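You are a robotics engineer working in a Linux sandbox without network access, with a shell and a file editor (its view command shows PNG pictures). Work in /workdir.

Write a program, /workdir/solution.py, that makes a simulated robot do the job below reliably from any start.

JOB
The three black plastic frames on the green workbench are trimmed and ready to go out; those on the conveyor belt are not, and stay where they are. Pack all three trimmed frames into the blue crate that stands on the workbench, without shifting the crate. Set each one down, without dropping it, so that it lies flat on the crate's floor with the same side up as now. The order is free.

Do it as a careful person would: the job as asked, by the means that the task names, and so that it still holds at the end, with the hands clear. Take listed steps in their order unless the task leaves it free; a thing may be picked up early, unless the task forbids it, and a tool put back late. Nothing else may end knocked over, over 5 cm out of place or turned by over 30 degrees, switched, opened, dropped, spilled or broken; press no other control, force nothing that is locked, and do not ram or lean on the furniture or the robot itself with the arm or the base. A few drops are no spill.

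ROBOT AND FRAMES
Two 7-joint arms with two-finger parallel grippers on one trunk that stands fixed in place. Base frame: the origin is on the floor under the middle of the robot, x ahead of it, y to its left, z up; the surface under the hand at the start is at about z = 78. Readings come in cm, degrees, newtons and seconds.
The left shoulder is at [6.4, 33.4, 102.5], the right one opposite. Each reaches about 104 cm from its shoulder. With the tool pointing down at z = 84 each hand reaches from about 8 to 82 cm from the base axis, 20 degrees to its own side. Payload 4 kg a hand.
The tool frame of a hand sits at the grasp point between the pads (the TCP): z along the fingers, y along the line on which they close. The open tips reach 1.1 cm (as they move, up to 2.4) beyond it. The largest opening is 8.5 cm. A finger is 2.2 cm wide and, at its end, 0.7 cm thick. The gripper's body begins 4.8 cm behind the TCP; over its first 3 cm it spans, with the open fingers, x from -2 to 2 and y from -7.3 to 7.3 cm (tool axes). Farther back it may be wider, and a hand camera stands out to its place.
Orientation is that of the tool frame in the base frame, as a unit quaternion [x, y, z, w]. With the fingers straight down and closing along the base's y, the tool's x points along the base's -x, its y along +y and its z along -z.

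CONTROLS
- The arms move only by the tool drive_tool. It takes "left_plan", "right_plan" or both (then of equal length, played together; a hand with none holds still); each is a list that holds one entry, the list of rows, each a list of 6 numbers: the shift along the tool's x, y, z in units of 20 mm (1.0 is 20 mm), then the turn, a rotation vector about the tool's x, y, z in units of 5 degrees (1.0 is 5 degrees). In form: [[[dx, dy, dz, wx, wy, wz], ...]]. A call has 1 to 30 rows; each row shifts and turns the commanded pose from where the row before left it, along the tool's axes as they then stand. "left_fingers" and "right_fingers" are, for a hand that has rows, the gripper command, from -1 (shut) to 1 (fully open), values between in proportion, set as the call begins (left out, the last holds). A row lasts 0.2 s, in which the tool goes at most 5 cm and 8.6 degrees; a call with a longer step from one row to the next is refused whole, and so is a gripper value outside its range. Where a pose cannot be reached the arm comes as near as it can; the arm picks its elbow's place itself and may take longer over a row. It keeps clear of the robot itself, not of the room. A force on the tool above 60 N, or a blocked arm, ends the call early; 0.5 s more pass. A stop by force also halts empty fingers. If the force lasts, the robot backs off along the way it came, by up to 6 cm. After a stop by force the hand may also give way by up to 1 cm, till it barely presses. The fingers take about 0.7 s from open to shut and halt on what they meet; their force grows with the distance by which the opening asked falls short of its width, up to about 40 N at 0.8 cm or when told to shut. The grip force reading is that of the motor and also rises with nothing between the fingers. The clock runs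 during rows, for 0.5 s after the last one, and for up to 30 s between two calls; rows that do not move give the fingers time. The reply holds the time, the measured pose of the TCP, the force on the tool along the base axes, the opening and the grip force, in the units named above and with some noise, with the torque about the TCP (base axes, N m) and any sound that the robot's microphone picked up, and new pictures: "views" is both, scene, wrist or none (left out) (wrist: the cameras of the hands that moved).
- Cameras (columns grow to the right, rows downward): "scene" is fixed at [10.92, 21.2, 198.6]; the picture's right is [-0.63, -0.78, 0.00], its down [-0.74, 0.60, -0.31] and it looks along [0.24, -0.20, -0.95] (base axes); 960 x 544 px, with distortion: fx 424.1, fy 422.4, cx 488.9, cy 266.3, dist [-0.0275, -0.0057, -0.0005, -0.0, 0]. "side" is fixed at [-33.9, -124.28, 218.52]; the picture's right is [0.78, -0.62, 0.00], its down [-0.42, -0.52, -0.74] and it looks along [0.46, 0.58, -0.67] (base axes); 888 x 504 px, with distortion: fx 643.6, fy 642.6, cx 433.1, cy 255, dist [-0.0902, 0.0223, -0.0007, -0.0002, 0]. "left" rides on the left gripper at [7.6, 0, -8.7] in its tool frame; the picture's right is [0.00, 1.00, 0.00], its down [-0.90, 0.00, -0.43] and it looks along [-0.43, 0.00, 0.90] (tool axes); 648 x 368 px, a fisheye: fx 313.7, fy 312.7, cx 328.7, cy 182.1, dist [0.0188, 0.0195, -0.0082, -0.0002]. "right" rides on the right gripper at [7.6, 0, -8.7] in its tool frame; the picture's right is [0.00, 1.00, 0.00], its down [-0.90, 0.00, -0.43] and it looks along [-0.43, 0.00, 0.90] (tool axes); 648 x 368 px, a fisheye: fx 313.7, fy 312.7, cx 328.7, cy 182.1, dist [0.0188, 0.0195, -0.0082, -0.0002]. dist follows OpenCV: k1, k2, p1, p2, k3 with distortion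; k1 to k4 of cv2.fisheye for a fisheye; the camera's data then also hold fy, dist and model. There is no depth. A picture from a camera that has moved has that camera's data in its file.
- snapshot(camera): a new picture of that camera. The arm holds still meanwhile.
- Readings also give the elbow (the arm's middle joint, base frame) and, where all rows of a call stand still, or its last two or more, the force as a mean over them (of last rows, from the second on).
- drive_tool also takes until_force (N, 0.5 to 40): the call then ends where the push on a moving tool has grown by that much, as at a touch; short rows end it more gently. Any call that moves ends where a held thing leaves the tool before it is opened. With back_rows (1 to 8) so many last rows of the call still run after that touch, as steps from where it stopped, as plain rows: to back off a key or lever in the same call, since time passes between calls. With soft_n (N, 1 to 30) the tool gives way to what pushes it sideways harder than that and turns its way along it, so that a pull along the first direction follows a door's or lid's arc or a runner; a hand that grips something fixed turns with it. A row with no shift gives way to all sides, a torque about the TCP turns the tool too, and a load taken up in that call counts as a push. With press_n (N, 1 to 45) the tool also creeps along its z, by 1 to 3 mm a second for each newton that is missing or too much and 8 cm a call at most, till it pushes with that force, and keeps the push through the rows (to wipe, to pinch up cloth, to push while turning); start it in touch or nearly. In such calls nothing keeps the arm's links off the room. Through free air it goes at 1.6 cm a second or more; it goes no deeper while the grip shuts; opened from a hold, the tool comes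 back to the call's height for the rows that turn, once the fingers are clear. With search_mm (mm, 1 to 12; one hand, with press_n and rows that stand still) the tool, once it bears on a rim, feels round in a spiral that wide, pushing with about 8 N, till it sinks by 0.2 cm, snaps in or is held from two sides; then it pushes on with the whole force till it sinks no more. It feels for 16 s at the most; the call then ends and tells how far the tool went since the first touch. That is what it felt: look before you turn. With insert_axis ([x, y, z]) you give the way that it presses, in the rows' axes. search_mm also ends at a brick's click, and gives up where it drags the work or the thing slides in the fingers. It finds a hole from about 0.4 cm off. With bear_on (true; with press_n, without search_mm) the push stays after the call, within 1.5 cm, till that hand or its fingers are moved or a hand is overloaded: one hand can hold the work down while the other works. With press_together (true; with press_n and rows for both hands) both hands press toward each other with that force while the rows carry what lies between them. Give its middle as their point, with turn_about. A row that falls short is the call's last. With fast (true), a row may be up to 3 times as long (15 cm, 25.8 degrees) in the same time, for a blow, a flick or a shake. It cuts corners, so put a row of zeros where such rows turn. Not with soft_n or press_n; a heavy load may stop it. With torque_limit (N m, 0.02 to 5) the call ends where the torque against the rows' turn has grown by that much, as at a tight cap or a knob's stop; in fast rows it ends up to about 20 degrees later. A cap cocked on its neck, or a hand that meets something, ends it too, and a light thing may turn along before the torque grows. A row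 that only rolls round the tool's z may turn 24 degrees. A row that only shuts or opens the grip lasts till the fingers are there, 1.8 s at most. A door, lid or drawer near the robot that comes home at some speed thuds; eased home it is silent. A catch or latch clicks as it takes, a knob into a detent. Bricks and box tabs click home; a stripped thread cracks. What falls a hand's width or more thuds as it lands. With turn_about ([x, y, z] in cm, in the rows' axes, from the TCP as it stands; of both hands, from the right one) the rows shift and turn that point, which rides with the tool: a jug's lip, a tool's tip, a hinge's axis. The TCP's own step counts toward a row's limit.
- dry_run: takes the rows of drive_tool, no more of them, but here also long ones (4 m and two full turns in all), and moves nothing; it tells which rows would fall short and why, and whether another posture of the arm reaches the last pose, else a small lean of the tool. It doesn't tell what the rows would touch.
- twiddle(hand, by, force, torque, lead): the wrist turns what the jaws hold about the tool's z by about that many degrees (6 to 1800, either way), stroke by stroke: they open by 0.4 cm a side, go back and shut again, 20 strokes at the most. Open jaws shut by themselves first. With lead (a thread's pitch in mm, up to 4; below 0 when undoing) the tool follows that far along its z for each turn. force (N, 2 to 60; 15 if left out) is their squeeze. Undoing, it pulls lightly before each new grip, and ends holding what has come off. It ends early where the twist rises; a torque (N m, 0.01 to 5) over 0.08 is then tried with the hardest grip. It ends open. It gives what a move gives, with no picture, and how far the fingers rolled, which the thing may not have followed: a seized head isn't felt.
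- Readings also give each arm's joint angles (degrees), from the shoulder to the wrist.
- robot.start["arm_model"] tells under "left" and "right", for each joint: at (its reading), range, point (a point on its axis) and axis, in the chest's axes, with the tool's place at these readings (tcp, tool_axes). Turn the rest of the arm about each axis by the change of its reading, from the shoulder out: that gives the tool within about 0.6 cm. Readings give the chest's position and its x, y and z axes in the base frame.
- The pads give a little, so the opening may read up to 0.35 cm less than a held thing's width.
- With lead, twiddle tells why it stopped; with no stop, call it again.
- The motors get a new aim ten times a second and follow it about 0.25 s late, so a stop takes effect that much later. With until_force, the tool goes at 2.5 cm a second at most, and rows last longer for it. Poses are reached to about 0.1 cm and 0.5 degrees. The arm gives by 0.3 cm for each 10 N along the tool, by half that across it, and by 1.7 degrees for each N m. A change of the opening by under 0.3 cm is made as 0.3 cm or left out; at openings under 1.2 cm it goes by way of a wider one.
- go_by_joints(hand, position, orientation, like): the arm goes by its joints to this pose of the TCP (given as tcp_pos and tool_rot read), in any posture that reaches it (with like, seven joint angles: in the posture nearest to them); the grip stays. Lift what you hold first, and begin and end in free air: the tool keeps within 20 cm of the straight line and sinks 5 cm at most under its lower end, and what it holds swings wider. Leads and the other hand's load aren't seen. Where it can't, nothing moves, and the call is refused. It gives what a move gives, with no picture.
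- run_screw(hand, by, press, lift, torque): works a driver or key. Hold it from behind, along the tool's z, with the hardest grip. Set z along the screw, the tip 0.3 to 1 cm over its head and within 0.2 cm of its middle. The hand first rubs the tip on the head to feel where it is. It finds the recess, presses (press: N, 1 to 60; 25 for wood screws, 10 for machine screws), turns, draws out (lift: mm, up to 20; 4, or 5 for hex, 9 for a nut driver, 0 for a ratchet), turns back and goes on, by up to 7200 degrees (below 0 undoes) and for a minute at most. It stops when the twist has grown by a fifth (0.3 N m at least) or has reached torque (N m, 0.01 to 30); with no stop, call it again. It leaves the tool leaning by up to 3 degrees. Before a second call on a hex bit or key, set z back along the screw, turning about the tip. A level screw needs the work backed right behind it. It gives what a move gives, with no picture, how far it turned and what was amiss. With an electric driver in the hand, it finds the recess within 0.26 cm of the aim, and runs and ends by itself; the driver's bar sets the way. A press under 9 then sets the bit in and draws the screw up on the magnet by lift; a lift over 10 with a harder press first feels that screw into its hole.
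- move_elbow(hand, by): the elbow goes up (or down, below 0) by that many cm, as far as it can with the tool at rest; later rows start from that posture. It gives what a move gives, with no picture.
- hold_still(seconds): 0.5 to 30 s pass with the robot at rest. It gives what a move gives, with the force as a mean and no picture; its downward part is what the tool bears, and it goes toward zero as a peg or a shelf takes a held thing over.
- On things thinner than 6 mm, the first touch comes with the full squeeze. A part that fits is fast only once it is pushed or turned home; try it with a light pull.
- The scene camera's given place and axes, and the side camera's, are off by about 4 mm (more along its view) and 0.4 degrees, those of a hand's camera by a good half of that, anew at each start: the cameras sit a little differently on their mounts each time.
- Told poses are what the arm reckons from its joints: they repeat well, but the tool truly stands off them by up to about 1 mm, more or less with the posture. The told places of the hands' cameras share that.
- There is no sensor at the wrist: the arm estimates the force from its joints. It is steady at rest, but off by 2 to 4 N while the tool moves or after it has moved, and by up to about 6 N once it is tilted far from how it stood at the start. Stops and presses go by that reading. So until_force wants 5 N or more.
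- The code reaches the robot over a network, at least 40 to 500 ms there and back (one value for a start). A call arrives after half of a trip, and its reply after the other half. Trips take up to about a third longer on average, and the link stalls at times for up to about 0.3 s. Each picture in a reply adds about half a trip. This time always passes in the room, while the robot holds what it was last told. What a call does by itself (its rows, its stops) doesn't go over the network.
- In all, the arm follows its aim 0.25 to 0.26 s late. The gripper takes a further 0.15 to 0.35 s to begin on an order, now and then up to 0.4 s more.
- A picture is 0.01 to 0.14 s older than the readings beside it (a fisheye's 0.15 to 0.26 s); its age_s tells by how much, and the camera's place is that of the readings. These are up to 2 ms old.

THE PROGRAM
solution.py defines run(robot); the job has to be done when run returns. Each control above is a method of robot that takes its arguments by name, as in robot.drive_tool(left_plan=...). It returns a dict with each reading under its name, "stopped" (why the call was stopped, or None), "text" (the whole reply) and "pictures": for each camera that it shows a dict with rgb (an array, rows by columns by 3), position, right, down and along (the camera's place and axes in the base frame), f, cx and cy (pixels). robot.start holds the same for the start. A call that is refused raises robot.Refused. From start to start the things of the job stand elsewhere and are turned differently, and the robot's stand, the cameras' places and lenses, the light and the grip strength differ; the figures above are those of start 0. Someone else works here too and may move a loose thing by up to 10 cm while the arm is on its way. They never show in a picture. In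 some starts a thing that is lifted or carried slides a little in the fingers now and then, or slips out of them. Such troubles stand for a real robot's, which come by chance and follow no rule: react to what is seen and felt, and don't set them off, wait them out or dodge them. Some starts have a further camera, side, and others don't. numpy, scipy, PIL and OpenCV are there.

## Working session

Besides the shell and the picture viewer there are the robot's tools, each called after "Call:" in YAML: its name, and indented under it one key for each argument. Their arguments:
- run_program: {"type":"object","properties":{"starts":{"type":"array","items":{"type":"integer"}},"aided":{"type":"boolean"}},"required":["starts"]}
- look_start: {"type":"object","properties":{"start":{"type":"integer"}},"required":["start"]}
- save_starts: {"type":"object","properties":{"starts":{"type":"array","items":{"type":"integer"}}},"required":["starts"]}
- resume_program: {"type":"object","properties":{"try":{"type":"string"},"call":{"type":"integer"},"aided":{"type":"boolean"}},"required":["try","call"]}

Start 0 reads:
time_s: 0.0
left_tcp_pos: [37.57, 1.99, 104.94]
left_tool_rot: [0.0, 1.0, 0.0, 0.0]
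left_wrist_force: [0.0, 0.0, 0.0]
left_wrist_torque: [0.0, 0.0, 0.0]
left_finger_gap: 8.52
left_gripper_force: 0.0
left_joint angles: [42.0, 18.8, -3.3, 83.0, 1.1, 78.2, 134.6]
left_elbow: [16.39, 24.29, 142.3]
right_tcp_pos: [45.84, -42.81, 106.16]
right_tool_rot: [0.0, 1.0, -0.001, 0.0]
right_wrist_force: [0.0, 0.0, 0.0]
right_wrist_torque: [0.0, 0.0, 0.0]
right_finger_gap: 8.52
right_gripper_force: 0.1
right_joint angles: [26.2, 18.4, 55.5, 88.8, -15.2, 80.8, -149.7]
right_elbow: [18.71, -27.7, 142.18]
chest position: [-0.0, -0.0, 102.5]
chest axes: [[1.0, 0.0, 0.0], [0.0, 1.0, 0.0], [0.0, 0.0, 1.0]]
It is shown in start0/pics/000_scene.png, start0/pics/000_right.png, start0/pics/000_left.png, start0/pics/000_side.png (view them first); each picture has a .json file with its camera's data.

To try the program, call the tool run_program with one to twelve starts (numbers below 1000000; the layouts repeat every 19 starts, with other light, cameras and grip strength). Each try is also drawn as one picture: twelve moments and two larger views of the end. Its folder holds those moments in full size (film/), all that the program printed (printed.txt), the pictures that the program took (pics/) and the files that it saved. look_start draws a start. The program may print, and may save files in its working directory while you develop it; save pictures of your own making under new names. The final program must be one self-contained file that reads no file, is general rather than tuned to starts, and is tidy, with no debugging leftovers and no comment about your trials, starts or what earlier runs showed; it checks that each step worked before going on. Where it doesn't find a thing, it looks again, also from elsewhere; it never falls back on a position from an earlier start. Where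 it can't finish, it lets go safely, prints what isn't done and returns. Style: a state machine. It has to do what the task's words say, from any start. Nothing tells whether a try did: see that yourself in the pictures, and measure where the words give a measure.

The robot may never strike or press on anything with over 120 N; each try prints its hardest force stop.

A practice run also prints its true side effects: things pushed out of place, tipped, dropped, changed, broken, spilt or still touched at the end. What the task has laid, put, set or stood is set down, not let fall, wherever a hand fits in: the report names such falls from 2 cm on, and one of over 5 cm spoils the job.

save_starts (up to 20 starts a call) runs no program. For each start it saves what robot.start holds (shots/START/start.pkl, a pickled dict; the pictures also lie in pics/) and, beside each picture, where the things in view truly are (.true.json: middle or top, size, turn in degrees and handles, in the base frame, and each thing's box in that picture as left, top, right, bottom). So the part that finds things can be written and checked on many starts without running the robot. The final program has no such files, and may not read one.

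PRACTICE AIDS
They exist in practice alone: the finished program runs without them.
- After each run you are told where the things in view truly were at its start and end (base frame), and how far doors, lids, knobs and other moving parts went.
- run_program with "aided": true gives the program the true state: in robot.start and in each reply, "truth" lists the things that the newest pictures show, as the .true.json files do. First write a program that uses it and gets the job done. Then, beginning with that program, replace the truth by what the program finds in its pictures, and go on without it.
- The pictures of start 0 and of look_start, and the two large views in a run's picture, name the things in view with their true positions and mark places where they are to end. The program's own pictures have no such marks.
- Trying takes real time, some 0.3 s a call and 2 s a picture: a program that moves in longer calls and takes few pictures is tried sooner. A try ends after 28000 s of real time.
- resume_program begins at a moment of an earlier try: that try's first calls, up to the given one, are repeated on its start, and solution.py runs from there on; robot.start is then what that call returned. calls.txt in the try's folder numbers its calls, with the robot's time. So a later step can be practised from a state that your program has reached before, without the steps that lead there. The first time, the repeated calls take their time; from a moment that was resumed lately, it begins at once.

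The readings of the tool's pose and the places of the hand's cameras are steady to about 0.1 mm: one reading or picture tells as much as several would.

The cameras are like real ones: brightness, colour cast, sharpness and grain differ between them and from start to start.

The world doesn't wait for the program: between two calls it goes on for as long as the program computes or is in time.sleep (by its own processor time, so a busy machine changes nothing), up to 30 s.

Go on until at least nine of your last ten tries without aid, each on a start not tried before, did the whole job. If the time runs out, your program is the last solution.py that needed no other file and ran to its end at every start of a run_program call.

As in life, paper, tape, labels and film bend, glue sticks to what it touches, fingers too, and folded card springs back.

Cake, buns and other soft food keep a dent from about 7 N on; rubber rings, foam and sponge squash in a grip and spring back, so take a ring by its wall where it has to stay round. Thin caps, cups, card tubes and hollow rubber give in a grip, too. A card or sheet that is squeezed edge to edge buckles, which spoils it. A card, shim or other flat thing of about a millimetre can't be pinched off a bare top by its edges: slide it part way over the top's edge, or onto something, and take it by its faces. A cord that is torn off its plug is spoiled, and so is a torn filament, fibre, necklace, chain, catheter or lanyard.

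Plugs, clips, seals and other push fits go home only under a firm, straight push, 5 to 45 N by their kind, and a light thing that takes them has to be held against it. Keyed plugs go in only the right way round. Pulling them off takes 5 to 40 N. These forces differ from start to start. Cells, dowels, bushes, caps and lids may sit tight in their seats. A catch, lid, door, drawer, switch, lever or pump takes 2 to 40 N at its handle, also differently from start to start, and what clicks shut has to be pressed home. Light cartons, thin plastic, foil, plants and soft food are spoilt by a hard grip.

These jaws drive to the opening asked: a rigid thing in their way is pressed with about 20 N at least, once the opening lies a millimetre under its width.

```bash
cd /workdir; ls -laR . | head -50; cat start0/pics/*.json; nproc; free -g; python3 -c "import cv2, scipy, numpy; print(cv2.__version__, scipy.__version__, numpy.__version__)"; pip list 2>/dev/null
```

```text
.:
total 16
drwxr-xr-x  4 agent agent 4096 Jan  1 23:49 .
drwxr-xr-x 22 root  root  4096 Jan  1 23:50 ..
drwxr-xr-x  2 agent agent 4096 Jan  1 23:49 pics
drwxr-xr-x  3 agent agent 4096 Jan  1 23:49 start0

./pics:
total 8
drwxr-xr-x 2 agent agent 4096 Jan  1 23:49 .
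drwxr-xr-x 4 agent agent 4096 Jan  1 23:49 ..

./start0:
total 12
drwxr-xr-x 3 agent agent 4096 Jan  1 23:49 .
drwxr-xr-x 4 agent agent 4096 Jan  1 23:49 ..
drwxr-xr-x 2 agent agent 4096 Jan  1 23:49 pics

./start0/pics:
total 2100
drwxr-xr-x 2 agent agent   4096 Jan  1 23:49 .
drwxr-xr-x 3 agent agent   4096 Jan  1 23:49 ..
-rw-r--r-- 1 agent agent    268 Jan  1  1970 000_left.json
-rw-r--r-- 1 agent agent 327194 Jan  1  1970 000_left.png
-rw-r--r-- 1 agent agent    268 Jan  1  1970 000_right.json
-rw-r--r-- 1 agent agent 328126 Jan  1  1970 000_right.png
-rw-r--r-- 1 agent agent    273 Jan  1  1970 000_scene.json
-rw-r--r-- 1 agent agent 804373 Jan  1  1970 000_scene.png
-rw-r--r-- 1 agent agent    277 Jan  1  1970 000_side.json
-rw-r--r-- 1 agent agent 657833 Jan  1  1970 000_side.png
{"position": [30.08, 1.88, 113.68], "right": [-0.0017, 1.0, 0.0005], "down": [0.9032, 0.0013, 0.4293], "along": [0.4293, 0.0012, -0.9032], "f": 313.7, "cx": 328.7, "cy": 182.1, "fy": 312.7, "dist": [0.0188, 0.0195, -0.0082, -0.0002], "model": "fisheye", "age_s": 0.24}{"position": [38.19, -42.93, 114.8], "right": [-0.0009, 1.0, -0.0013], "down": [0.9028, 0.0014, 0.43], "along": [0.43, -0.0009, -0.9028], "f": 313.7, "cx": 328.7, "cy": 182.1, "fy": 312.7, "dist": [0.0188, 0.0195, -0.0082, -0.0002], "model": "fisheye", "age_s": 0.208}{"position": [10.92, 21.2, 198.6], "right": [-0.6291, -0.7773, 0.0], "down": [-0.7381, 0.5975, -0.3134], "along": [0.2436, -0.1971, -0.9496], "f": 424.1, "cx": 488.9, "cy": 266.3, "fy": 422.4, "dist": [-0.0275, -0.0057, -0.0005, -0.0, 0], "model": "radial", "age_s": 0.022}{"position": [-33.9, -124.28, 218.52], "right": [0.7819, -0.6234, 0.0], "down": [-0.4178, -0.524, -0.7422], "along": [0.4627, 0.5803, -0.6702], "f": 643.6, "cx": 433.1, "cy": 255.0, "fy": 642.6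, "dist": [-0.0902, 0.0223, -0.0007, -0.0002, 0], "model": "radial", "age_s": 0.023}2
               total        used        free      shared  buff/cache   available
Mem:               3           0           3           0           0           3
Swap:              0           0           0
4.12.0 1.16.1 2.3.5
```

View /workdir/start0/pics/000_scene.png

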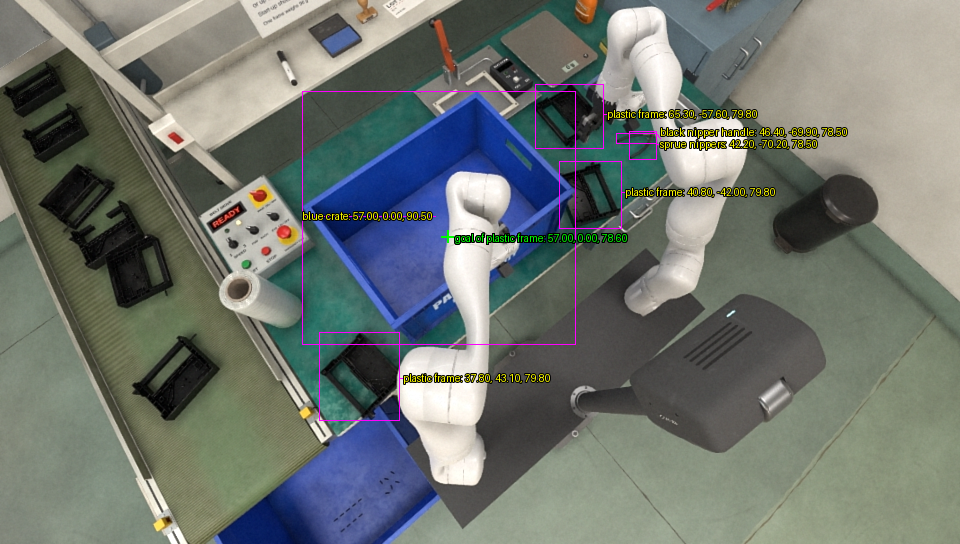

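View /workdir/start0/pics/000_side.png

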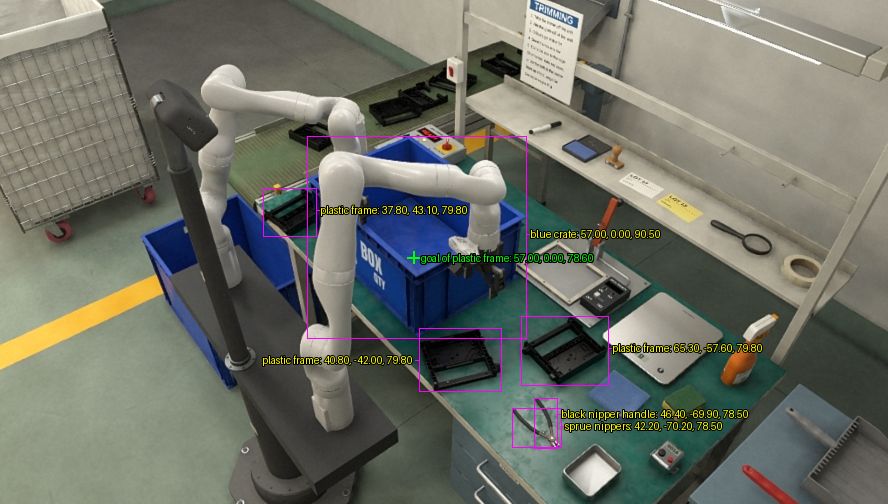

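View /workdir/start0/pics/000_left.png

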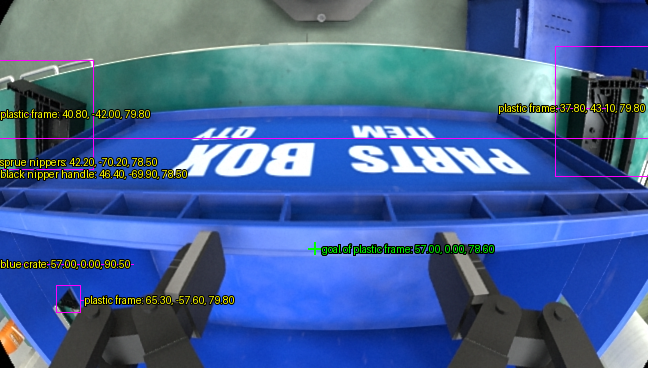

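View /workdir/start0/pics/000_right.png

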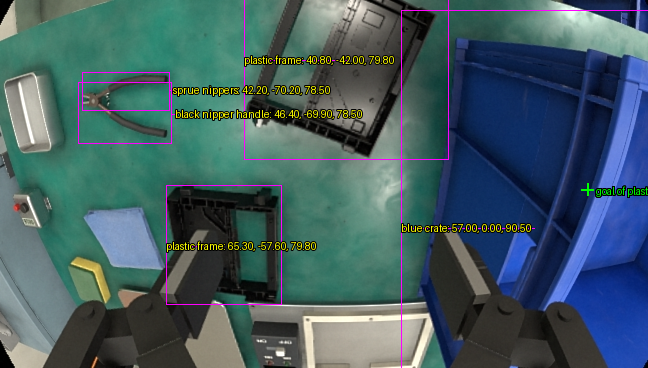

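Call:
save_starts:
  starts: [0,1,2,3,4,5,6,7,8,9,10,11,12,13,14,15,16,17,18]

```text
shots/0: start.pkl, pics/000_scene.true.json, pics/000_right.true.json, pics/000_left.true.json, pics/000_side.true.json
shots/1: start.pkl, pics/000_scene.true.json, pics/000_right.true.json, pics/000_left.true.json, pics/000_side.true.json
shots/2: start.pkl, pics/000_scene.true.json, pics/000_right.true.json, pics/000_left.true.json, pics/000_side.true.json
shots/3: start.pkl, pics/000_scene.true.json, pics/000_right.true.json, pics/000_left.true.json, pics/000_side.true.json
shots/4: start.pkl, pics/000_scene.true.json, pics/000_right.true.json, pics/000_left.true.json, pics/000_side.true.json
shots/5: start.pkl, pics/000_scene.true.json, pics/000_right.true.json, pics/000_left.true.json, pics/000_side.true.json
shots/6: start.pkl, pics/000_scene.true.json, pics/000_right.true.json, pics/000_left.true.json, pics/000_side.true.json
shots/7: start.pkl, pics/000_scene.true.json, pics/000_right.true.json, pics/000_left.true.json, pics/000_side.true.json
shots/8: start.pkl, pics/000_scene.true.json, pics/000_right.true.json, pics/000_left.true.json, pics/000_side.true.json
shots/9: start.pkl, pics/000_scene.true.json, pics/000_right.true.json, pics/000_left.true.json, pics/000_side.true.json
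shots/10: start.pkl, pics/000_scene.true.json, pics/000_right.true.json, pics/000_left.true.json, pics/000_side.true.json
shots/11: start.pkl, pics/000_scene.true.json, pics/000_right.true.json, pics/000_left.true.json, pics/000_side.true.json
shots/12: start.pkl, pics/000_scene.true.json, pics/000_right.true.json, pics/000_left.true.json, pics/000_side.true.json
shots/13: start.pkl, pics/000_scene.true.json, pics/000_right.true.json, pics/000_left.true.json, pics/000_side.true.json
shots/14: start.pkl, pics/000_scene.true.json, pics/000_right.true.json, pics/000_left.true.json, pics/000_side.true.json
shots/15: start.pkl, pics/000_scene.true.json, pics/000_right.true.json, pics/000_left.true.json, pics/000_side.true.json
shots/16: start.pkl, pics/000_scene.true.json, pics/000_right.true.json, pics/000_left.true.json, pics/000_side.true.json
shots/17: start.pkl, pics/000_scene.true.json, pics/000_right.true.json, pics/000_left.true.json, pics/000_side.true.json
shots/18: start.pkl, pics/000_scene.true.json, pics/000_right.true.json, pics/000_left.true.json, pics/000_side.true.json
```

```bash
cd /workdir; ls shots/0 shots/0/pics shots/1/pics; cat shots/0/pics/000_scene.true.json; echo; cat shots/0/pics/000_right.true.json; echo; python3 -c "
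import pickle
d=pickle.load(open('shots/0/start.pkl','rb'))
for k,v in d.items():
    if k=='pictures':
        for c,p in v.items(): print(c,{a:(b if a!='rgb' else b.shape) for a,b in p.items()})
    else: print(k,repr(v))
"
```

```text
shots/0:
pics
start.pkl

shots/0/pics:
000_left.json
000_left.png
000_left.true.json
000_right.json
000_right.png
000_right.true.json
000_scene.json
000_scene.png
000_scene.true.json
000_side.json
000_side.png
000_side.true.json

shots/1/pics:
000_left.json
000_left.png
000_left.true.json
000_right.json
000_right.png
000_right.true.json
000_scene.json
000_scene.png
000_scene.true.json
000_side.json
000_side.png
000_side.true.json
{"time_s": 0.0, "things": [{"name": "plastic frame", "centre": [65.3, -57.6, 79.8], "size": [19.0, 15.0, 3.6], "yaw": -5.0, "tilt": 0, "foot_top_z": [78.0, 81.6], "box": [535, 84, 603, 148]}, {"name": "blue crate", "top": [57.0, 0.0, 78.6], "size": [48.0, 32.0], "yaw": -90.0}, {"name": "plastic frame", "centre": [40.8, -42.0, 79.8], "size": [19.0, 15.0, 3.6], "yaw": 158.0, "tilt": 0, "foot_top_z": [78.0, 81.6], "box": [559, 161, 621, 228]}, {"name": "plastic frame", "centre": [37.8, 43.1, 79.8], "size": [19.0, 15.0, 3.6], "yaw": 9.0, "tilt": 0, "foot_top_z": [78.0, 81.6], "box": [319, 332, 399, 420]}, {"name": "blue crate", "centre": [57.0, 0.0, 90.5], "size": [56.0, 40.0, 25.0], "yaw": -90.0, "tilt": 0, "foot_top_z": [78.0, 103.0], "box": [302, 91, 575, 344]}, {"name": "sprue nippers", "centre": [42.2, -70.2, 78.5], "size": [15.0, 3.5, 1.3], "yaw": -90.0, "tilt": 0, "foot_top_z": [77.9, 79.1], "box": [629, 131, 656, 159]}, {"name": "black nipper handle", "centre": [46.4, -69.9, 78.5], "moves": "turns", "axis": [0.0, 0.0, -1.0], "pivot": [43.0, -75.0, 78.5], "now": 20.0, "shut_open": [0.0, 20.0], "box": [616, 133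, 656, 143]}]}
{"time_s": 0.0, "things": [{"name": "plastic frame", "centre": [65.3, -57.6, 79.8], "size": [19.0, 15.0, 3.6], "yaw": -5.0, "tilt": 0, "foot_top_z": [78.0, 81.6], "box": [166, 185, 281, 304]}, {"name": "blue crate", "top": [57.0, 0.0, 78.6], "size": [48.0, 32.0], "yaw": -90.0}, {"name": "plastic frame", "centre": [40.8, -42.0, 79.8], "size": [19.0, 15.0, 3.6], "yaw": 158.0, "tilt": 0, "foot_top_z": [78.0, 81.6], "box": [244, -39, 448, 159]}, {"name": "plastic frame", "centre": [37.8, 43.1, 79.8], "size": [19.0, 15.0, 3.6], "yaw": 9.0, "tilt": 0, "foot_top_z": [78.0, 81.6]}, {"name": "blue crate", "centre": [57.0, 0.0, 90.5], "size": [56.0, 40.0, 25.0], "yaw": -90.0, "tilt": 0, "foot_top_z": [78.0, 103.0], "box": [401, 10, 689, 444]}, {"name": "sprue nippers", "centre": [42.2, -70.2, 78.5], "size": [15.0, 3.5, 1.3], "yaw": -90.0, "tilt": 0, "foot_top_z": [77.9, 79.1], "box": [82, 72, 169, 110]}, {"name": "black nipper handle", "centre": [46.4, -69.9, 78.5], "moves": "turns", "axis": [0.0, 0.0, -1.0], "pivot": [43.0, -75.0, 78.5], "now": 20.0, "shut_open": [0.0, 20.0], "box": [78, 82, 171, 143]}]}
stopped None
text 'time_s: 0.0\nleft_tcp_pos: [37.57, 1.99, 104.94]\nleft_tool_rot: [0.0, 1.0, 0.0, 0.0]\nleft_wrist_force: [0.0, 0.0, 0.0]\nleft_wrist_torque: [0.0, 0.0, 0.0]\nleft_finger_gap: 8.52\nleft_gripper_force: 0.0\nleft_joint angles: [42.0, 18.8, -3.3, 83.0, 1.1, 78.2, 134.6]\nleft_elbow: [16.39, 24.29, 142.3]\nright_tcp_pos: [45.84, -42.81, 106.16]\nright_tool_rot: [0.0, 1.0, -0.001, 0.0]\nright_wrist_force: [0.0, 0.0, 0.0]\nright_wrist_torque: [0.0, 0.0, 0.0]\nright_finger_gap: 8.52\nright_gripper_force: 0.1\nright_joint angles: [26.2, 18.4, 55.5, 88.8, -15.2, 80.8, -149.7]\nright_elbow: [18.71, -27.7, 142.18]\nchest position: [-0.0, -0.0, 102.5]\nchest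 axes: [[1.0, 0.0, 0.0], [0.0, 1.0, 0.0], [0.0, 0.0, 1.0]]'
time_s 0.0
left_tcp_pos [37.57, 1.99, 104.94]
left_tool_rot [0.0, 1.0, 0.0, 0.0]
left_wrist_force [0.0, 0.0, 0.0]
left_wrist_torque [0.0, 0.0, 0.0]
left_finger_gap 8.52
left_gripper_force 0.0
left_joint angles [42.0, 18.8, -3.3, 83.0, 1.1, 78.2, 134.6]
left_elbow [16.39, 24.29, 142.3]
right_tcp_pos [45.84, -42.81, 106.16]
right_tool_rot [0.0, 1.0, -0.001, 0.0]
right_wrist_force [0.0, 0.0, 0.0]
right_wrist_torque [0.0, 0.0, 0.0]
right_finger_gap 8.52
right_gripper_force 0.1
right_joint angles [26.2, 18.4, 55.5, 88.8, -15.2, 80.8, -149.7]
right_elbow [18.71, -27.7, 142.18]
chest position [-0.0, -0.0, 102.5]
chest axes [[1.0, 0.0, 0.0], [0.0, 1.0, 0.0], [0.0, 0.0, 1.0]]
scene {'position': array([ 10.92,  21.2 , 198.6 ]), 'right': array([-0.6291, -0.7773,  0.    ]), 'down': array([-0.7381,  0.5975, -0.3134]), 'along': array([ 0.2436, -0.1971, -0.9496]), 'f': 424.1, 'cx': 488.9, 'cy': 266.3, 'fy': 422.4, 'dist': array([-0.0275, -0.0057, -0.0005, -0.    ,  0.    ]), 'model': 'radial', 'age_s': 0.022, 'rgb': (544, 960, 3)}
right {'position': array([ 38.19, -42.93, 114.8 ]), 'right': array([-9.0e-04,  1.0e+00, -1.3e-03]), 'down': array([0.9028, 0.0014, 0.43  ]), 'along': array([ 4.300e-01, -9.000e-04, -9.028e-01]), 'f': 313.7, 'cx': 328.7, 'cy': 182.1, 'fy': 312.7, 'dist': array([ 0.0188,  0.0195, -0.0082, -0.0002]), 'model': 'fisheye', 'age_s': 0.208, 'rgb': (368, 648, 3)}
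left {'position': array([ 30.08,   1.88, 113.68]), 'right': array([-1.7e-03,  1.0e+00,  5.0e-04]), 'down': array([0.9032, 0.0013, 0.4293]), 'along': array([ 0.4293,  0.0012, -0.9032]), 'f': 313.7, 'cx': 328.7, 'cy': 182.1, 'fy': 312.7, 'dist': array([ 0.0188,  0.0195, -0.0082, -0.0002]), 'model': 'fisheye', 'age_s': 0.24, 'rgb': (368, 648, 3)}
side {'position': array([ -33.9 , -124.28,  218.52]), 'right': array([ 0.7819, -0.6234,  0.    ]), 'down': array([-0.4178, -0.524 , -0.7422]), 'along': array([ 0.4627,  0.5803, -0.6702]), 'f': 643.6, 'cx': 433.1, 'cy': 255.0, 'fy': 642.6, 'dist': array([-0.0902,  0.0223, -0.0007, -0.0002,  0.    ]), 'model': 'radial', 'age_s': 0.023, 'rgb': (504, 888, 3)}
arm_model {'left': {'at': [42.0, 18.82, -3.29, 83.04, 1.1, 78.19, 134.64], 'range': [[-175.0, 175.0], [-126.0, 126.0], [-175.0, 175.0], [2.0, 145.0], [-175.0, 175.0], [-117.0, 117.0], [-175.0, 175.0]], 'point': [[6.0, 33.0, -12.84], [6.36, 33.4, 0.0], [11.83, 29.33, 19.91], [16.42, 24.34, 39.84], [30.31, 9.38, 35.58], [37.59, 2.0, 33.41], [37.58, 1.99, 16.66]], 'axis': [[0.0, 0.0, -1.0], [0.6691, 0.7432, 0.0], [0.2397, -0.2158, 0.9466], [0.7083, 0.7056, -0.0185], [0.6881, -0.6961, -0.205], [0.7112, 0.703, 0.0003], [0.0, 0.0004, -1.0]], 'slides': [False, False, False, False, False, False, False], 'tcp': [37.58, 2.0, 2.46], 'tool_axes': [[-1.0, -0.0004, 0.0], [-0.0004, 1.0, 0.0004], [0.0, 0.0004, -1.0]]}, 'right': {'at': [26.18, 18.39, 55.49, 88.75, -15.23, 80.82, -149.66], 'range': [[-175.0, 175.0], [-126.0, 126.0], [-175.0, 175.0], [2.0, 145.0], [-175.0, 175.0], [-117.0, 117.0], [-175.0, 175.0]], 'point': [[6.0, -33.0, -12.84], [6.24, -33.48, 0.0], [12.48, -31.13, 19.96], [18.72, -27.65, 39.76], [36.77, -37.51, 36.3], [45.8, -42.78, 34.63], [45.83, -42.79, 17.88]], 'axis': [[0.0,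 0.0, 1.0], [-0.4412, 0.8974, 0.0], [-0.2832, -0.1392, -0.9489], [0.4516, 0.8535, -0.26], [-0.852, 0.499, 0.1581], [0.5053, 0.863, -0.0007], [-0.0009, 0.0013, 1.0]], 'slides': [False, False, False, False, False, False, False], 'tcp': [45.84, -42.81, 3.68], 'tool_axes': [[-1.0, 0.0001, -0.0009], [0.0001, 1.0, -0.0013], [0.0009, -0.0013, -1.0]]}}
```

```bash
cd /workdir; python3 -c "
import pickle,json,glob
for s in range(19):
    d=pickle.load(open(f'shots/{s}/start.pkl','rb'))
    print(s, list(d['pictures']), d['left_tcp_pos'], d['right_tcp_pos'], d['chest position'], d['pictures']['scene']['position'], d['pictures']['scene']['rgb'].shape, d['pictures']['left']['rgb'].shape, d['pictures']['left']['f'])
    seen=set()
    for f in sorted(glob.glob(f'shots/{s}/pics/*.true.json')):
        for t in json.load(open(f))['things']:
            if 'centre' in t and t['name']!='black nipper handle':
                k=(t['name'],tuple(t['centre']),tuple(t['size']),t['yaw'],t['tilt'])
                seen.add(k)
    for k in sorted(seen): print('   ',k)
"
```

```text
0 ['scene', 'right', 'left', 'side'] [37.57, 1.99, 104.94] [45.84, -42.81, 106.16] [-0.0, -0.0, 102.5] [ 10.92  21.2  198.6 ] (544, 960, 3) (368, 648, 3) 313.7
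    ('blue crate', (57.0, 0.0, 90.5), (56.0, 40.0, 25.0), -90.0, 0)
    ('plastic frame', (37.8, 43.1, 79.8), (19.0, 15.0, 3.6), 9.0, 0)
    ('plastic frame', (40.8, -42.0, 79.8), (19.0, 15.0, 3.6), 158.0, 0)
    ('plastic frame', (65.3, -57.6, 79.8), (19.0, 15.0, 3.6), -5.0, 0)
    ('sprue nippers', (42.2, -70.2, 78.5), (15.0, 3.5, 1.3), -90.0, 0)
1 ['scene', 'right', 'left', 'side'] [37.59, 0.95, 105.65] [51.14, -38.8, 100.05] [0.01, 0.01, 102.49] [ 12.2   -8.78 206.69] (544, 960, 3) (368, 648, 3) 313.7Traceback (most recent call last):
  File "<string>", line 10, in <module>
    k=(t['name'],tuple(t['centre']),tuple(t['size']),t['yaw'],t['tilt'])
                                          ~^^^^^^^^
KeyError: 'size'
```

```bash
cd /workdir; mkdir -p dev; python3 -c "
import cv2,numpy as np
for name,rng in (('a',range(0,6)),('b',range(6,12)),('c',range(12,18))):
    ims=[cv2.imread(f'shots/{s}/pics/000_scene.png') for s in rng]
    ims=[cv2.resize(i,(960,544)) for i in ims]
    for i,s in zip(ims,rng): cv2.putText(i,str(s),(10,30),0,1,(0,0,255),2)
    cv2.imwrite(f'dev/scenes_{name}.png',np.vstack([np.hstack(ims[i:i+2]) for i in (0,2,4)]))
i=cv2.imread('shots/0/pics/000_right.png'); cv2.imwrite('dev/r0.png',cv2.resize(i,None,fx=2.5,fy=2.5,interpolation=cv2.INTER_CUBIC))
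"
```

```text
(no output)
```

```bash
cd /workdir; python3 -c "
import pickle,json,glob
for s in range(19):
    d=pickle.load(open(f'shots/{s}/start.pkl','rb'))
    print(s, list(d['pictures']), d['left_tcp_pos'], d['right_tcp_pos'], d['chest position'], d['pictures']['scene']['position'], d['pictures']['scene']['rgb'].shape, d['pictures']['left']['rgb'].shape, d['pictures']['left']['f'], d['left_tool_rot'], d['right_tool_rot'])
    seen=set()
    for f in sorted(glob.glob(f'shots/{s}/pics/*.true.json')):
        for t in json.load(open(f))['things']:
            if 'centre' in t and 'size' in t:
                k=(t['name'],tuple(t['centre']),tuple(t['size']),t['yaw'],t['tilt'])
                seen.add(k)
    for k in sorted(seen): print('   ',k)
"
```

```text
0 ['scene', 'right', 'left', 'side'] [37.57, 1.99, 104.94] [45.84, -42.81, 106.16] [-0.0, -0.0, 102.5] [ 10.92  21.2  198.6 ] (544, 960, 3) (368, 648, 3) 313.7 [0.0, 1.0, 0.0, 0.0] [0.0, 1.0, -0.001, 0.0]
    ('blue crate', (57.0, 0.0, 90.5), (56.0, 40.0, 25.0), -90.0, 0)
    ('plastic frame', (37.8, 43.1, 79.8), (19.0, 15.0, 3.6), 9.0, 0)
    ('plastic frame', (40.8, -42.0, 79.8), (19.0, 15.0, 3.6), 158.0, 0)
    ('plastic frame', (65.3, -57.6, 79.8), (19.0, 15.0, 3.6), -5.0, 0)
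    ('sprue nippers', (42.2, -70.2, 78.5), (15.0, 3.5, 1.3), -90.0, 0)
1 ['scene', 'right', 'left', 'side'] [37.59, 0.95, 105.65] [51.14, -38.8, 100.05] [0.01, 0.01, 102.49] [ 12.2   -8.78 206.69] (544, 960, 3) (368, 648, 3) 313.7 [0.0, 1.0, 0.0, 0.0] [-0.002, 1.0, 0.0, 0.0]
    ('blue crate', (52.0, 0.0, 90.5), (56.0, 40.0, 25.0), -90.0, 0)
    ('plastic frame', (36.3, -47.5, 79.8), (19.0, 15.0, 3.6), -167.0, 0)
    ('plastic frame', (41.9, 48.4, 79.8), (19.0, 15.0, 3.6), 18.0, 0)
    ('plastic frame', (59.8, -55.7, 79.8), (19.0, 15.0, 3.6), 66.0, 0)
    ('sprue nippers', (37.1, -70.2, 78.5), (15.0, 3.5, 1.3), -90.0, 0)
2 ['scene', 'right', 'left', 'side'] [45.42, 7.1, 108.59] [40.25, -22.27, 110.02] [-0.0, 0.0, 102.49] [ 50.31 -13.34 195.89] (544, 960, 3) (368, 648, 3) 313.7 [0.0, 1.0, 0.0, 0.0] [0.0, 1.0, 0.0, 0.001]
    ('blue crate', (47.0, 5.0, 90.5), (56.0, 40.0, 25.0), -90.0, 0)
    ('plastic frame', (30.0, -44.3, 79.8), (19.0, 15.0, 3.6), -51.0, 0)
    ('plastic frame', (36.9, 45.5, 79.8), (19.0, 15.0, 3.6), 168.0, 0)
    ('plastic frame', (56.6, -37.9, 79.8), (19.0, 15.0, 3.6), 99.0, 0)
3 ['scene', 'right', 'left', 'side'] [53.89, 6.78, 109.73] [50.83, -41.6, 106.57] [0.01, -0.0, 102.47] [ 45.05  10.71 205.82] (544, 960, 3) (368, 648, 3) 313.7 [0.0, 1.0, 0.0, 0.0] [0.0, 1.0, 0.0, 0.001]
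    ('blue crate', (52.0, 0.0, 90.5), (56.0, 40.0, 25.0), -90.0, 0)
    ('plastic frame', (35.6, 45.4, 79.8), (19.0, 15.0, 3.6), 49.0, 0)
    ('plastic frame', (37.8, -43.9, 79.8), (19.0, 15.0, 3.6), 24.0, 0)
    ('plastic frame', (61.1, -50.3, 79.8), (19.0, 15.0, 3.6), 6.0, 0)
    ('sprue nippers', (37.1, -70.2, 78.5), (15.0, 3.5, 1.3), -90.0, 0)
4 ['scene', 'right', 'left', 'side'] [45.34, 7.67, 104.69] [55.85, -50.45, 99.44] [0.01, 0.01, 102.48] [ 41.24  20.45 199.25] (544, 960, 3) (368, 648, 3) 313.7 [0.0, 1.0, 0.0, 0.0] [0.0, 1.0, 0.0, 0.001]
    ('blue crate', (57.0, -5.0, 90.5), (56.0, 40.0, 25.0), -90.0, 0)
    ('plastic frame', (38.6, -54.2, 79.8), (19.0, 15.0, 3.6), 120.0, 0)
    ('plastic frame', (42.2, 39.5, 79.8), (19.0, 15.0, 3.6), 89.0, 0)
    ('plastic frame', (65.0, -45.7, 79.8), (19.0, 15.0, 3.6), -151.0, 0)
    ('sprue nippers', (42.1, -75.2, 78.5), (15.0, 3.5, 1.3), -90.0, 0)
5 ['scene', 'right', 'left', 'side'] [45.57, 5.83, 99.95] [45.28, -43.35, 106.16] [-0.01, -0.01, 102.48] [ 64.2   -7.24 203.94] (544, 960, 3) (368, 648, 3) 313.7 [0.0, 1.0, 0.0, 0.0] [0.0, 1.0, 0.0, 0.001]
    ('blue crate', (57.0, 0.0, 90.5), (56.0, 40.0, 25.0), -90.0, 0)
    ('plastic frame', (43.0, -47.3, 79.8), (19.0, 15.0, 3.6), -90.0, 0)
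    ('plastic frame', (48.2, 44.2, 79.8), (19.0, 15.0, 3.6), 106.0, 0)
    ('plastic frame', (60.6, -54.3, 79.8), (19.0, 15.0, 3.6), 83.0, 0)
    ('sprue nippers', (42.2, -70.2, 78.5), (15.0, 3.5, 1.3), -90.0, 0)
6 ['scene', 'right', 'left', 'side'] [45.57, 6.29, 110.18] [41.74, -34.78, 108.52] [-0.01, 0.0, 102.49] [ 62.81 -10.77 200.37] (544, 960, 3) (368, 648, 3) 313.7 [0.0, 1.0, 0.0, 0.0] [0.001, 1.0, 0.0, 0.001]
    ('blue crate', (57.0, -5.0, 90.5), (56.0, 40.0, 25.0), -90.0, 0)
    ('plastic frame', (39.5, -50.6, 79.8), (19.0, 15.0, 3.6), 95.0, 0)
    ('plastic frame', (42.7, 43.4, 79.8), (19.0, 15.0, 3.6), -93.0, 0)
    ('plastic frame', (63.4, -47.4, 79.8), (19.0, 15.0, 3.6), 14.0, 0)
7 ['scene', 'right', 'left', 'side'] [53.38, 9.8, 99.57] [41.31, -35.4, 110.14] [0.0, 0.0, 102.47] [ 56.3    3.89 199.43] (544, 960, 3) (368, 648, 3) 313.7 [0.0, 1.0, 0.0, 0.0] [0.001, 1.0, 0.0, 0.001]
    ('blue crate', (47.0, 0.0, 90.5), (56.0, 40.0, 25.0), -90.0, 0)
    ('plastic frame', (29.6, -41.9, 79.8), (19.0, 15.0, 3.6), -149.0, 0)
    ('plastic frame', (41.6, 45.5, 79.8), (19.0, 15.0, 3.6), -103.0, 0)
    ('plastic frame', (52.8, -41.2, 79.8), (19.0, 15.0, 3.6), -78.0, 0)
    ('stretch film roll', (58.0, 51.0, 90.5), (10.0, 9.8, 25.0), -90.0, 0)
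8 ['scene', 'right', 'left', 'side'] [54.4, -0.66, 109.03] [42.72, -33.6, 110.21] [0.01, -0.0, 102.49] [ 64.91 -30.46 203.66] (544, 960, 3) (368, 648, 3) 313.7 [-0.002, 1.0, -0.001, 0.0] [0.001, 1.0, 0.0, 0.001]
    ('blue crate', (57.0, -5.0, 90.5), (56.0, 40.0, 25.0), -90.0, 0)
    ('plastic frame', (38.9, -46.6, 79.8), (19.0, 15.0, 3.6), 41.0, 0)
    ('plastic frame', (51.5, 34.7, 79.8), (19.0, 15.0, 3.6), 7.0, 0)
    ('plastic frame', (64.8, -62.7, 79.8), (19.0, 15.0, 3.6), -101.0, 0)
9 ['scene', 'right', 'left', 'side'] [44.6, 11.12, 109.02] [45.49, -36.86, 106.24] [-0.0, -0.02, 102.47] [ 58.04  28.22 198.08] (544, 960, 3) (368, 648, 3) 313.7 [0.0, 1.0, 0.0, 0.0] [0.0, 1.0, 0.0, 0.001]
    ('blue crate', (52.0, 0.0, 90.5), (56.0, 40.0, 25.0), -90.0, 0)
    ('plastic frame', (37.9, -45.3, 79.8), (19.0, 15.0, 3.6), 21.0, 0)
    ('plastic frame', (42.4, 45.4, 79.8), (19.0, 15.0, 3.6), 11.0, 0)
    ('plastic frame', (62.5, -42.6, 79.8), (19.0, 15.0, 3.6), -118.0, 0)
    ('sprue nippers', (37.1, -70.2, 78.5), (15.0, 3.5, 1.3), -90.0, 0)
10 ['scene', 'right', 'left', 'side'] [37.46, 3.33, 101.57] [44.72, -43.99, 109.36] [0.0, -0.01, 102.48] [ 34.6    8.61 202.8 ] (544, 960, 3) (368, 648, 3) 313.7 [-0.002, 1.0, 0.0, -0.001] [0.001, 1.0, -0.001, 0.001]
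    ('blue crate', (52.0, 0.0, 90.5), (56.0, 40.0, 25.0), -90.0, 0)
    ('plastic frame', (38.4, -43.3, 79.8), (19.0, 15.0, 3.6), 34.0, 0)
    ('plastic frame', (38.8, 40.5, 79.8), (19.0, 15.0, 3.6), 161.0, 0)
    ('plastic frame', (60.9, -51.6, 79.8), (19.0, 15.0, 3.6), -82.0, 0)
    ('sprue nippers', (37.2, -70.2, 78.5), (15.0, 3.5, 1.3), -90.0, 0)
11 ['scene', 'right', 'left', 'side'] [45.81, 3.85, 100.64] [46.19, -42.38, 103.57] [-0.0, 0.01, 102.46] [ 48.05  -1.19 205.45] (544, 960, 3) (368, 648, 3) 313.7 [0.0, 1.0, 0.0, 0.0] [0.0, 1.0, 0.0, 0.001]
    ('blue crate', (57.0, 0.0, 90.5), (56.0, 40.0, 25.0), -90.0, 0)
    ('plastic frame', (36.4, -41.8, 79.8), (19.0, 15.0, 3.6), 86.0, 0)
    ('plastic frame', (37.2, 37.5, 79.8), (19.0, 15.0, 3.6), -4.0, 0)
    ('plastic frame', (64.0, -55.3, 79.8), (19.0, 15.0, 3.6), 142.0, 0)
    ('sprue nippers', (42.2, -70.2, 78.5), (15.0, 3.5, 1.3), -90.0, 0)
12 ['scene', 'right', 'left', 'side'] [45.4, 7.22, 102.47] [55.11, -51.26, 99.32] [-0.0, 0.0, 102.49] [ 51.48  15.   204.42] (544, 960, 3) (368, 648, 3) 313.7 [0.0, 1.0, 0.0, 0.0] [0.0, 1.0, 0.0, 0.001]
    ('blue crate', (52.0, 0.0, 90.5), (56.0, 40.0, 25.0), -90.0, 0)
    ('kitchen scale', (87.0, -72.0, 78.9), (23.0, 29.0, 1.8), -90.0, 0)
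    ('plastic frame', (38.9, -49.6, 79.8), (19.0, 15.0, 3.6), -74.0, 0)
    ('plastic frame', (40.8, 42.1, 79.8), (19.0, 15.0, 3.6), 48.0, 0)
    ('plastic frame', (61.3, -53.3, 79.8), (19.0, 15.0, 3.6), 76.0, 0)
    ('sprue nippers', (37.1, -70.2, 78.5), (15.0, 3.5, 1.3), -90.0, 0)
13 ['scene', 'right', 'left', 'side'] [45.85, 3.82, 99.69] [44.17, -31.66, 107.98] [-0.01, 0.0, 102.47] [ 50.56  22.89 234.58] (544, 960, 3) (368, 648, 3) 313.7 [0.0, 1.0, 0.0, 0.0] [0.0, 1.0, 0.0, 0.001]
    ('blue crate', (52.0, 0.0, 90.5), (56.0, 40.0, 25.0), -90.0, 0)
    ('plastic frame', (36.1, 42.7, 79.8), (19.0, 15.0, 3.6), 5.0, 0)
    ('plastic frame', (39.5, -41.5, 79.8), (19.0, 15.0, 3.6), -118.0, 0)
    ('plastic frame', (63.7, -44.1, 79.8), (19.0, 15.0, 3.6), -83.0, 0)
14 ['scene', 'right', 'left', 'side'] [51.95, 15.81, 100.95] [47.23, -26.93, 106.64] [-0.02, 0.01, 102.48] [ 45.23  12.91 200.94] (544, 960, 3) (368, 648, 3) 313.7 [0.0, 1.0, 0.0, 0.0] [-0.001, 1.0, 0.0, 0.002]
    ('blue crate', (52.0, 0.0, 90.5), (56.0, 40.0, 25.0), -90.0, 0)
    ('plastic frame', (33.6, -43.6, 79.8), (19.0, 15.0, 3.6), 112.0, 0)
    ('plastic frame', (47.5, 49.1, 79.8), (19.0, 15.0, 3.6), 93.0, 0)
    ('plastic frame', (62.9, -39.9, 79.8), (19.0, 15.0, 3.6), -87.0, 0)
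    ('stretch film roll', (63.0, 51.0, 90.5), (10.0, 9.8, 25.0), -90.0, 0)
15 ['scene', 'right', 'left', 'side'] [37.53, 2.13, 102.56] [50.69, -36.87, 104.02] [0.01, 0.0, 102.49] [ 46.07 -30.11 205.22] (544, 960, 3) (368, 648, 3) 313.7 [0.001, 1.0, 0.0, 0.0] [0.0, 1.0, 0.0, 0.001]
    ('blue crate', (47.0, 0.0, 90.5), (56.0, 40.0, 25.0), -90.0, 0)
    ('plastic frame', (29.0, 50.7, 79.8), (19.0, 15.0, 3.6), 8.0, 0)
    ('plastic frame', (30.5, -47.0, 79.8), (19.0, 15.0, 3.6), -46.0, 0)
    ('plastic frame', (56.3, -53.2, 79.8), (19.0, 15.0, 3.6), -96.0, 0)
16 ['scene', 'right', 'left', 'side'] [54.0, 5.98, 109.28] [41.77, -34.8, 107.63] [0.01, -0.0, 102.49] [ 34.76  10.72 203.69] (544, 960, 3) (368, 648, 3) 313.7 [0.0, 1.0, 0.0, 0.0] [0.0, 1.0, 0.0, 0.001]
    ('blue crate', (52.0, 0.0, 90.5), (56.0, 40.0, 25.0), -90.0, 0)
    ('plastic frame', (32.7, 49.7, 79.8), (19.0, 15.0, 3.6), -107.0, 0)
    ('plastic frame', (36.7, -45.4, 79.8), (19.0, 15.0, 3.6), -42.0, 0)
    ('plastic frame', (62.7, -44.6, 79.8), (19.0, 15.0, 3.6), -2.0, 0)
17 ['scene', 'right', 'left', 'side'] [45.24, 8.02, 108.11] [47.17, -41.36, 101.36] [-0.01, 0.0, 102.48] [ 22.96   6.68 201.02] (544, 960, 3) (368, 648, 3) 313.7 [0.001, 1.0, 0.0, 0.0] [0.0, 1.0, 0.001, 0.001]
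    ('blue crate', (57.0, -5.0, 90.5), (56.0, 40.0, 25.0), -90.0, 0)
    ('plastic frame', (44.6, -50.4, 79.8), (19.0, 15.0, 3.6), -119.0, 0)
    ('plastic frame', (46.6, 42.3, 79.8), (19.0, 15.0, 3.6), -145.0, 0)
    ('plastic frame', (65.0, -52.3, 79.8), (19.0, 15.0, 3.6), -90.0, 0)
    ('sprue nippers', (42.1, -75.2, 78.5), (15.0, 3.5, 1.3), -90.0, 0)
18 ['scene', 'right', 'left', 'side'] [44.98, 9.32, 108.78] [48.24, -38.05, 101.22] [-0.0, -0.0, 102.48] [ 39.4   15.17 197.3 ] (544, 960, 3) (368, 648, 3) 313.7 [0.001, 1.0, 0.0, 0.0] [0.0, 1.0, 0.0, 0.001]
    ('blue crate', (57.0, 0.0, 90.5), (56.0, 40.0, 25.0), -90.0, 0)
    ('plastic frame', (40.4, -42.3, 79.8), (19.0, 15.0, 3.6), -154.0, 0)
    ('plastic frame', (43.8, 39.4, 79.8), (19.0, 15.0, 3.6), 166.0, 0)
    ('plastic frame', (65.1, -41.2, 79.8), (19.0, 15.0, 3.6), -81.0, 0)
    ('sprue nippers', (42.1, -70.2, 78.5), (15.0, 3.5, 1.3), -90.0, 0)
```

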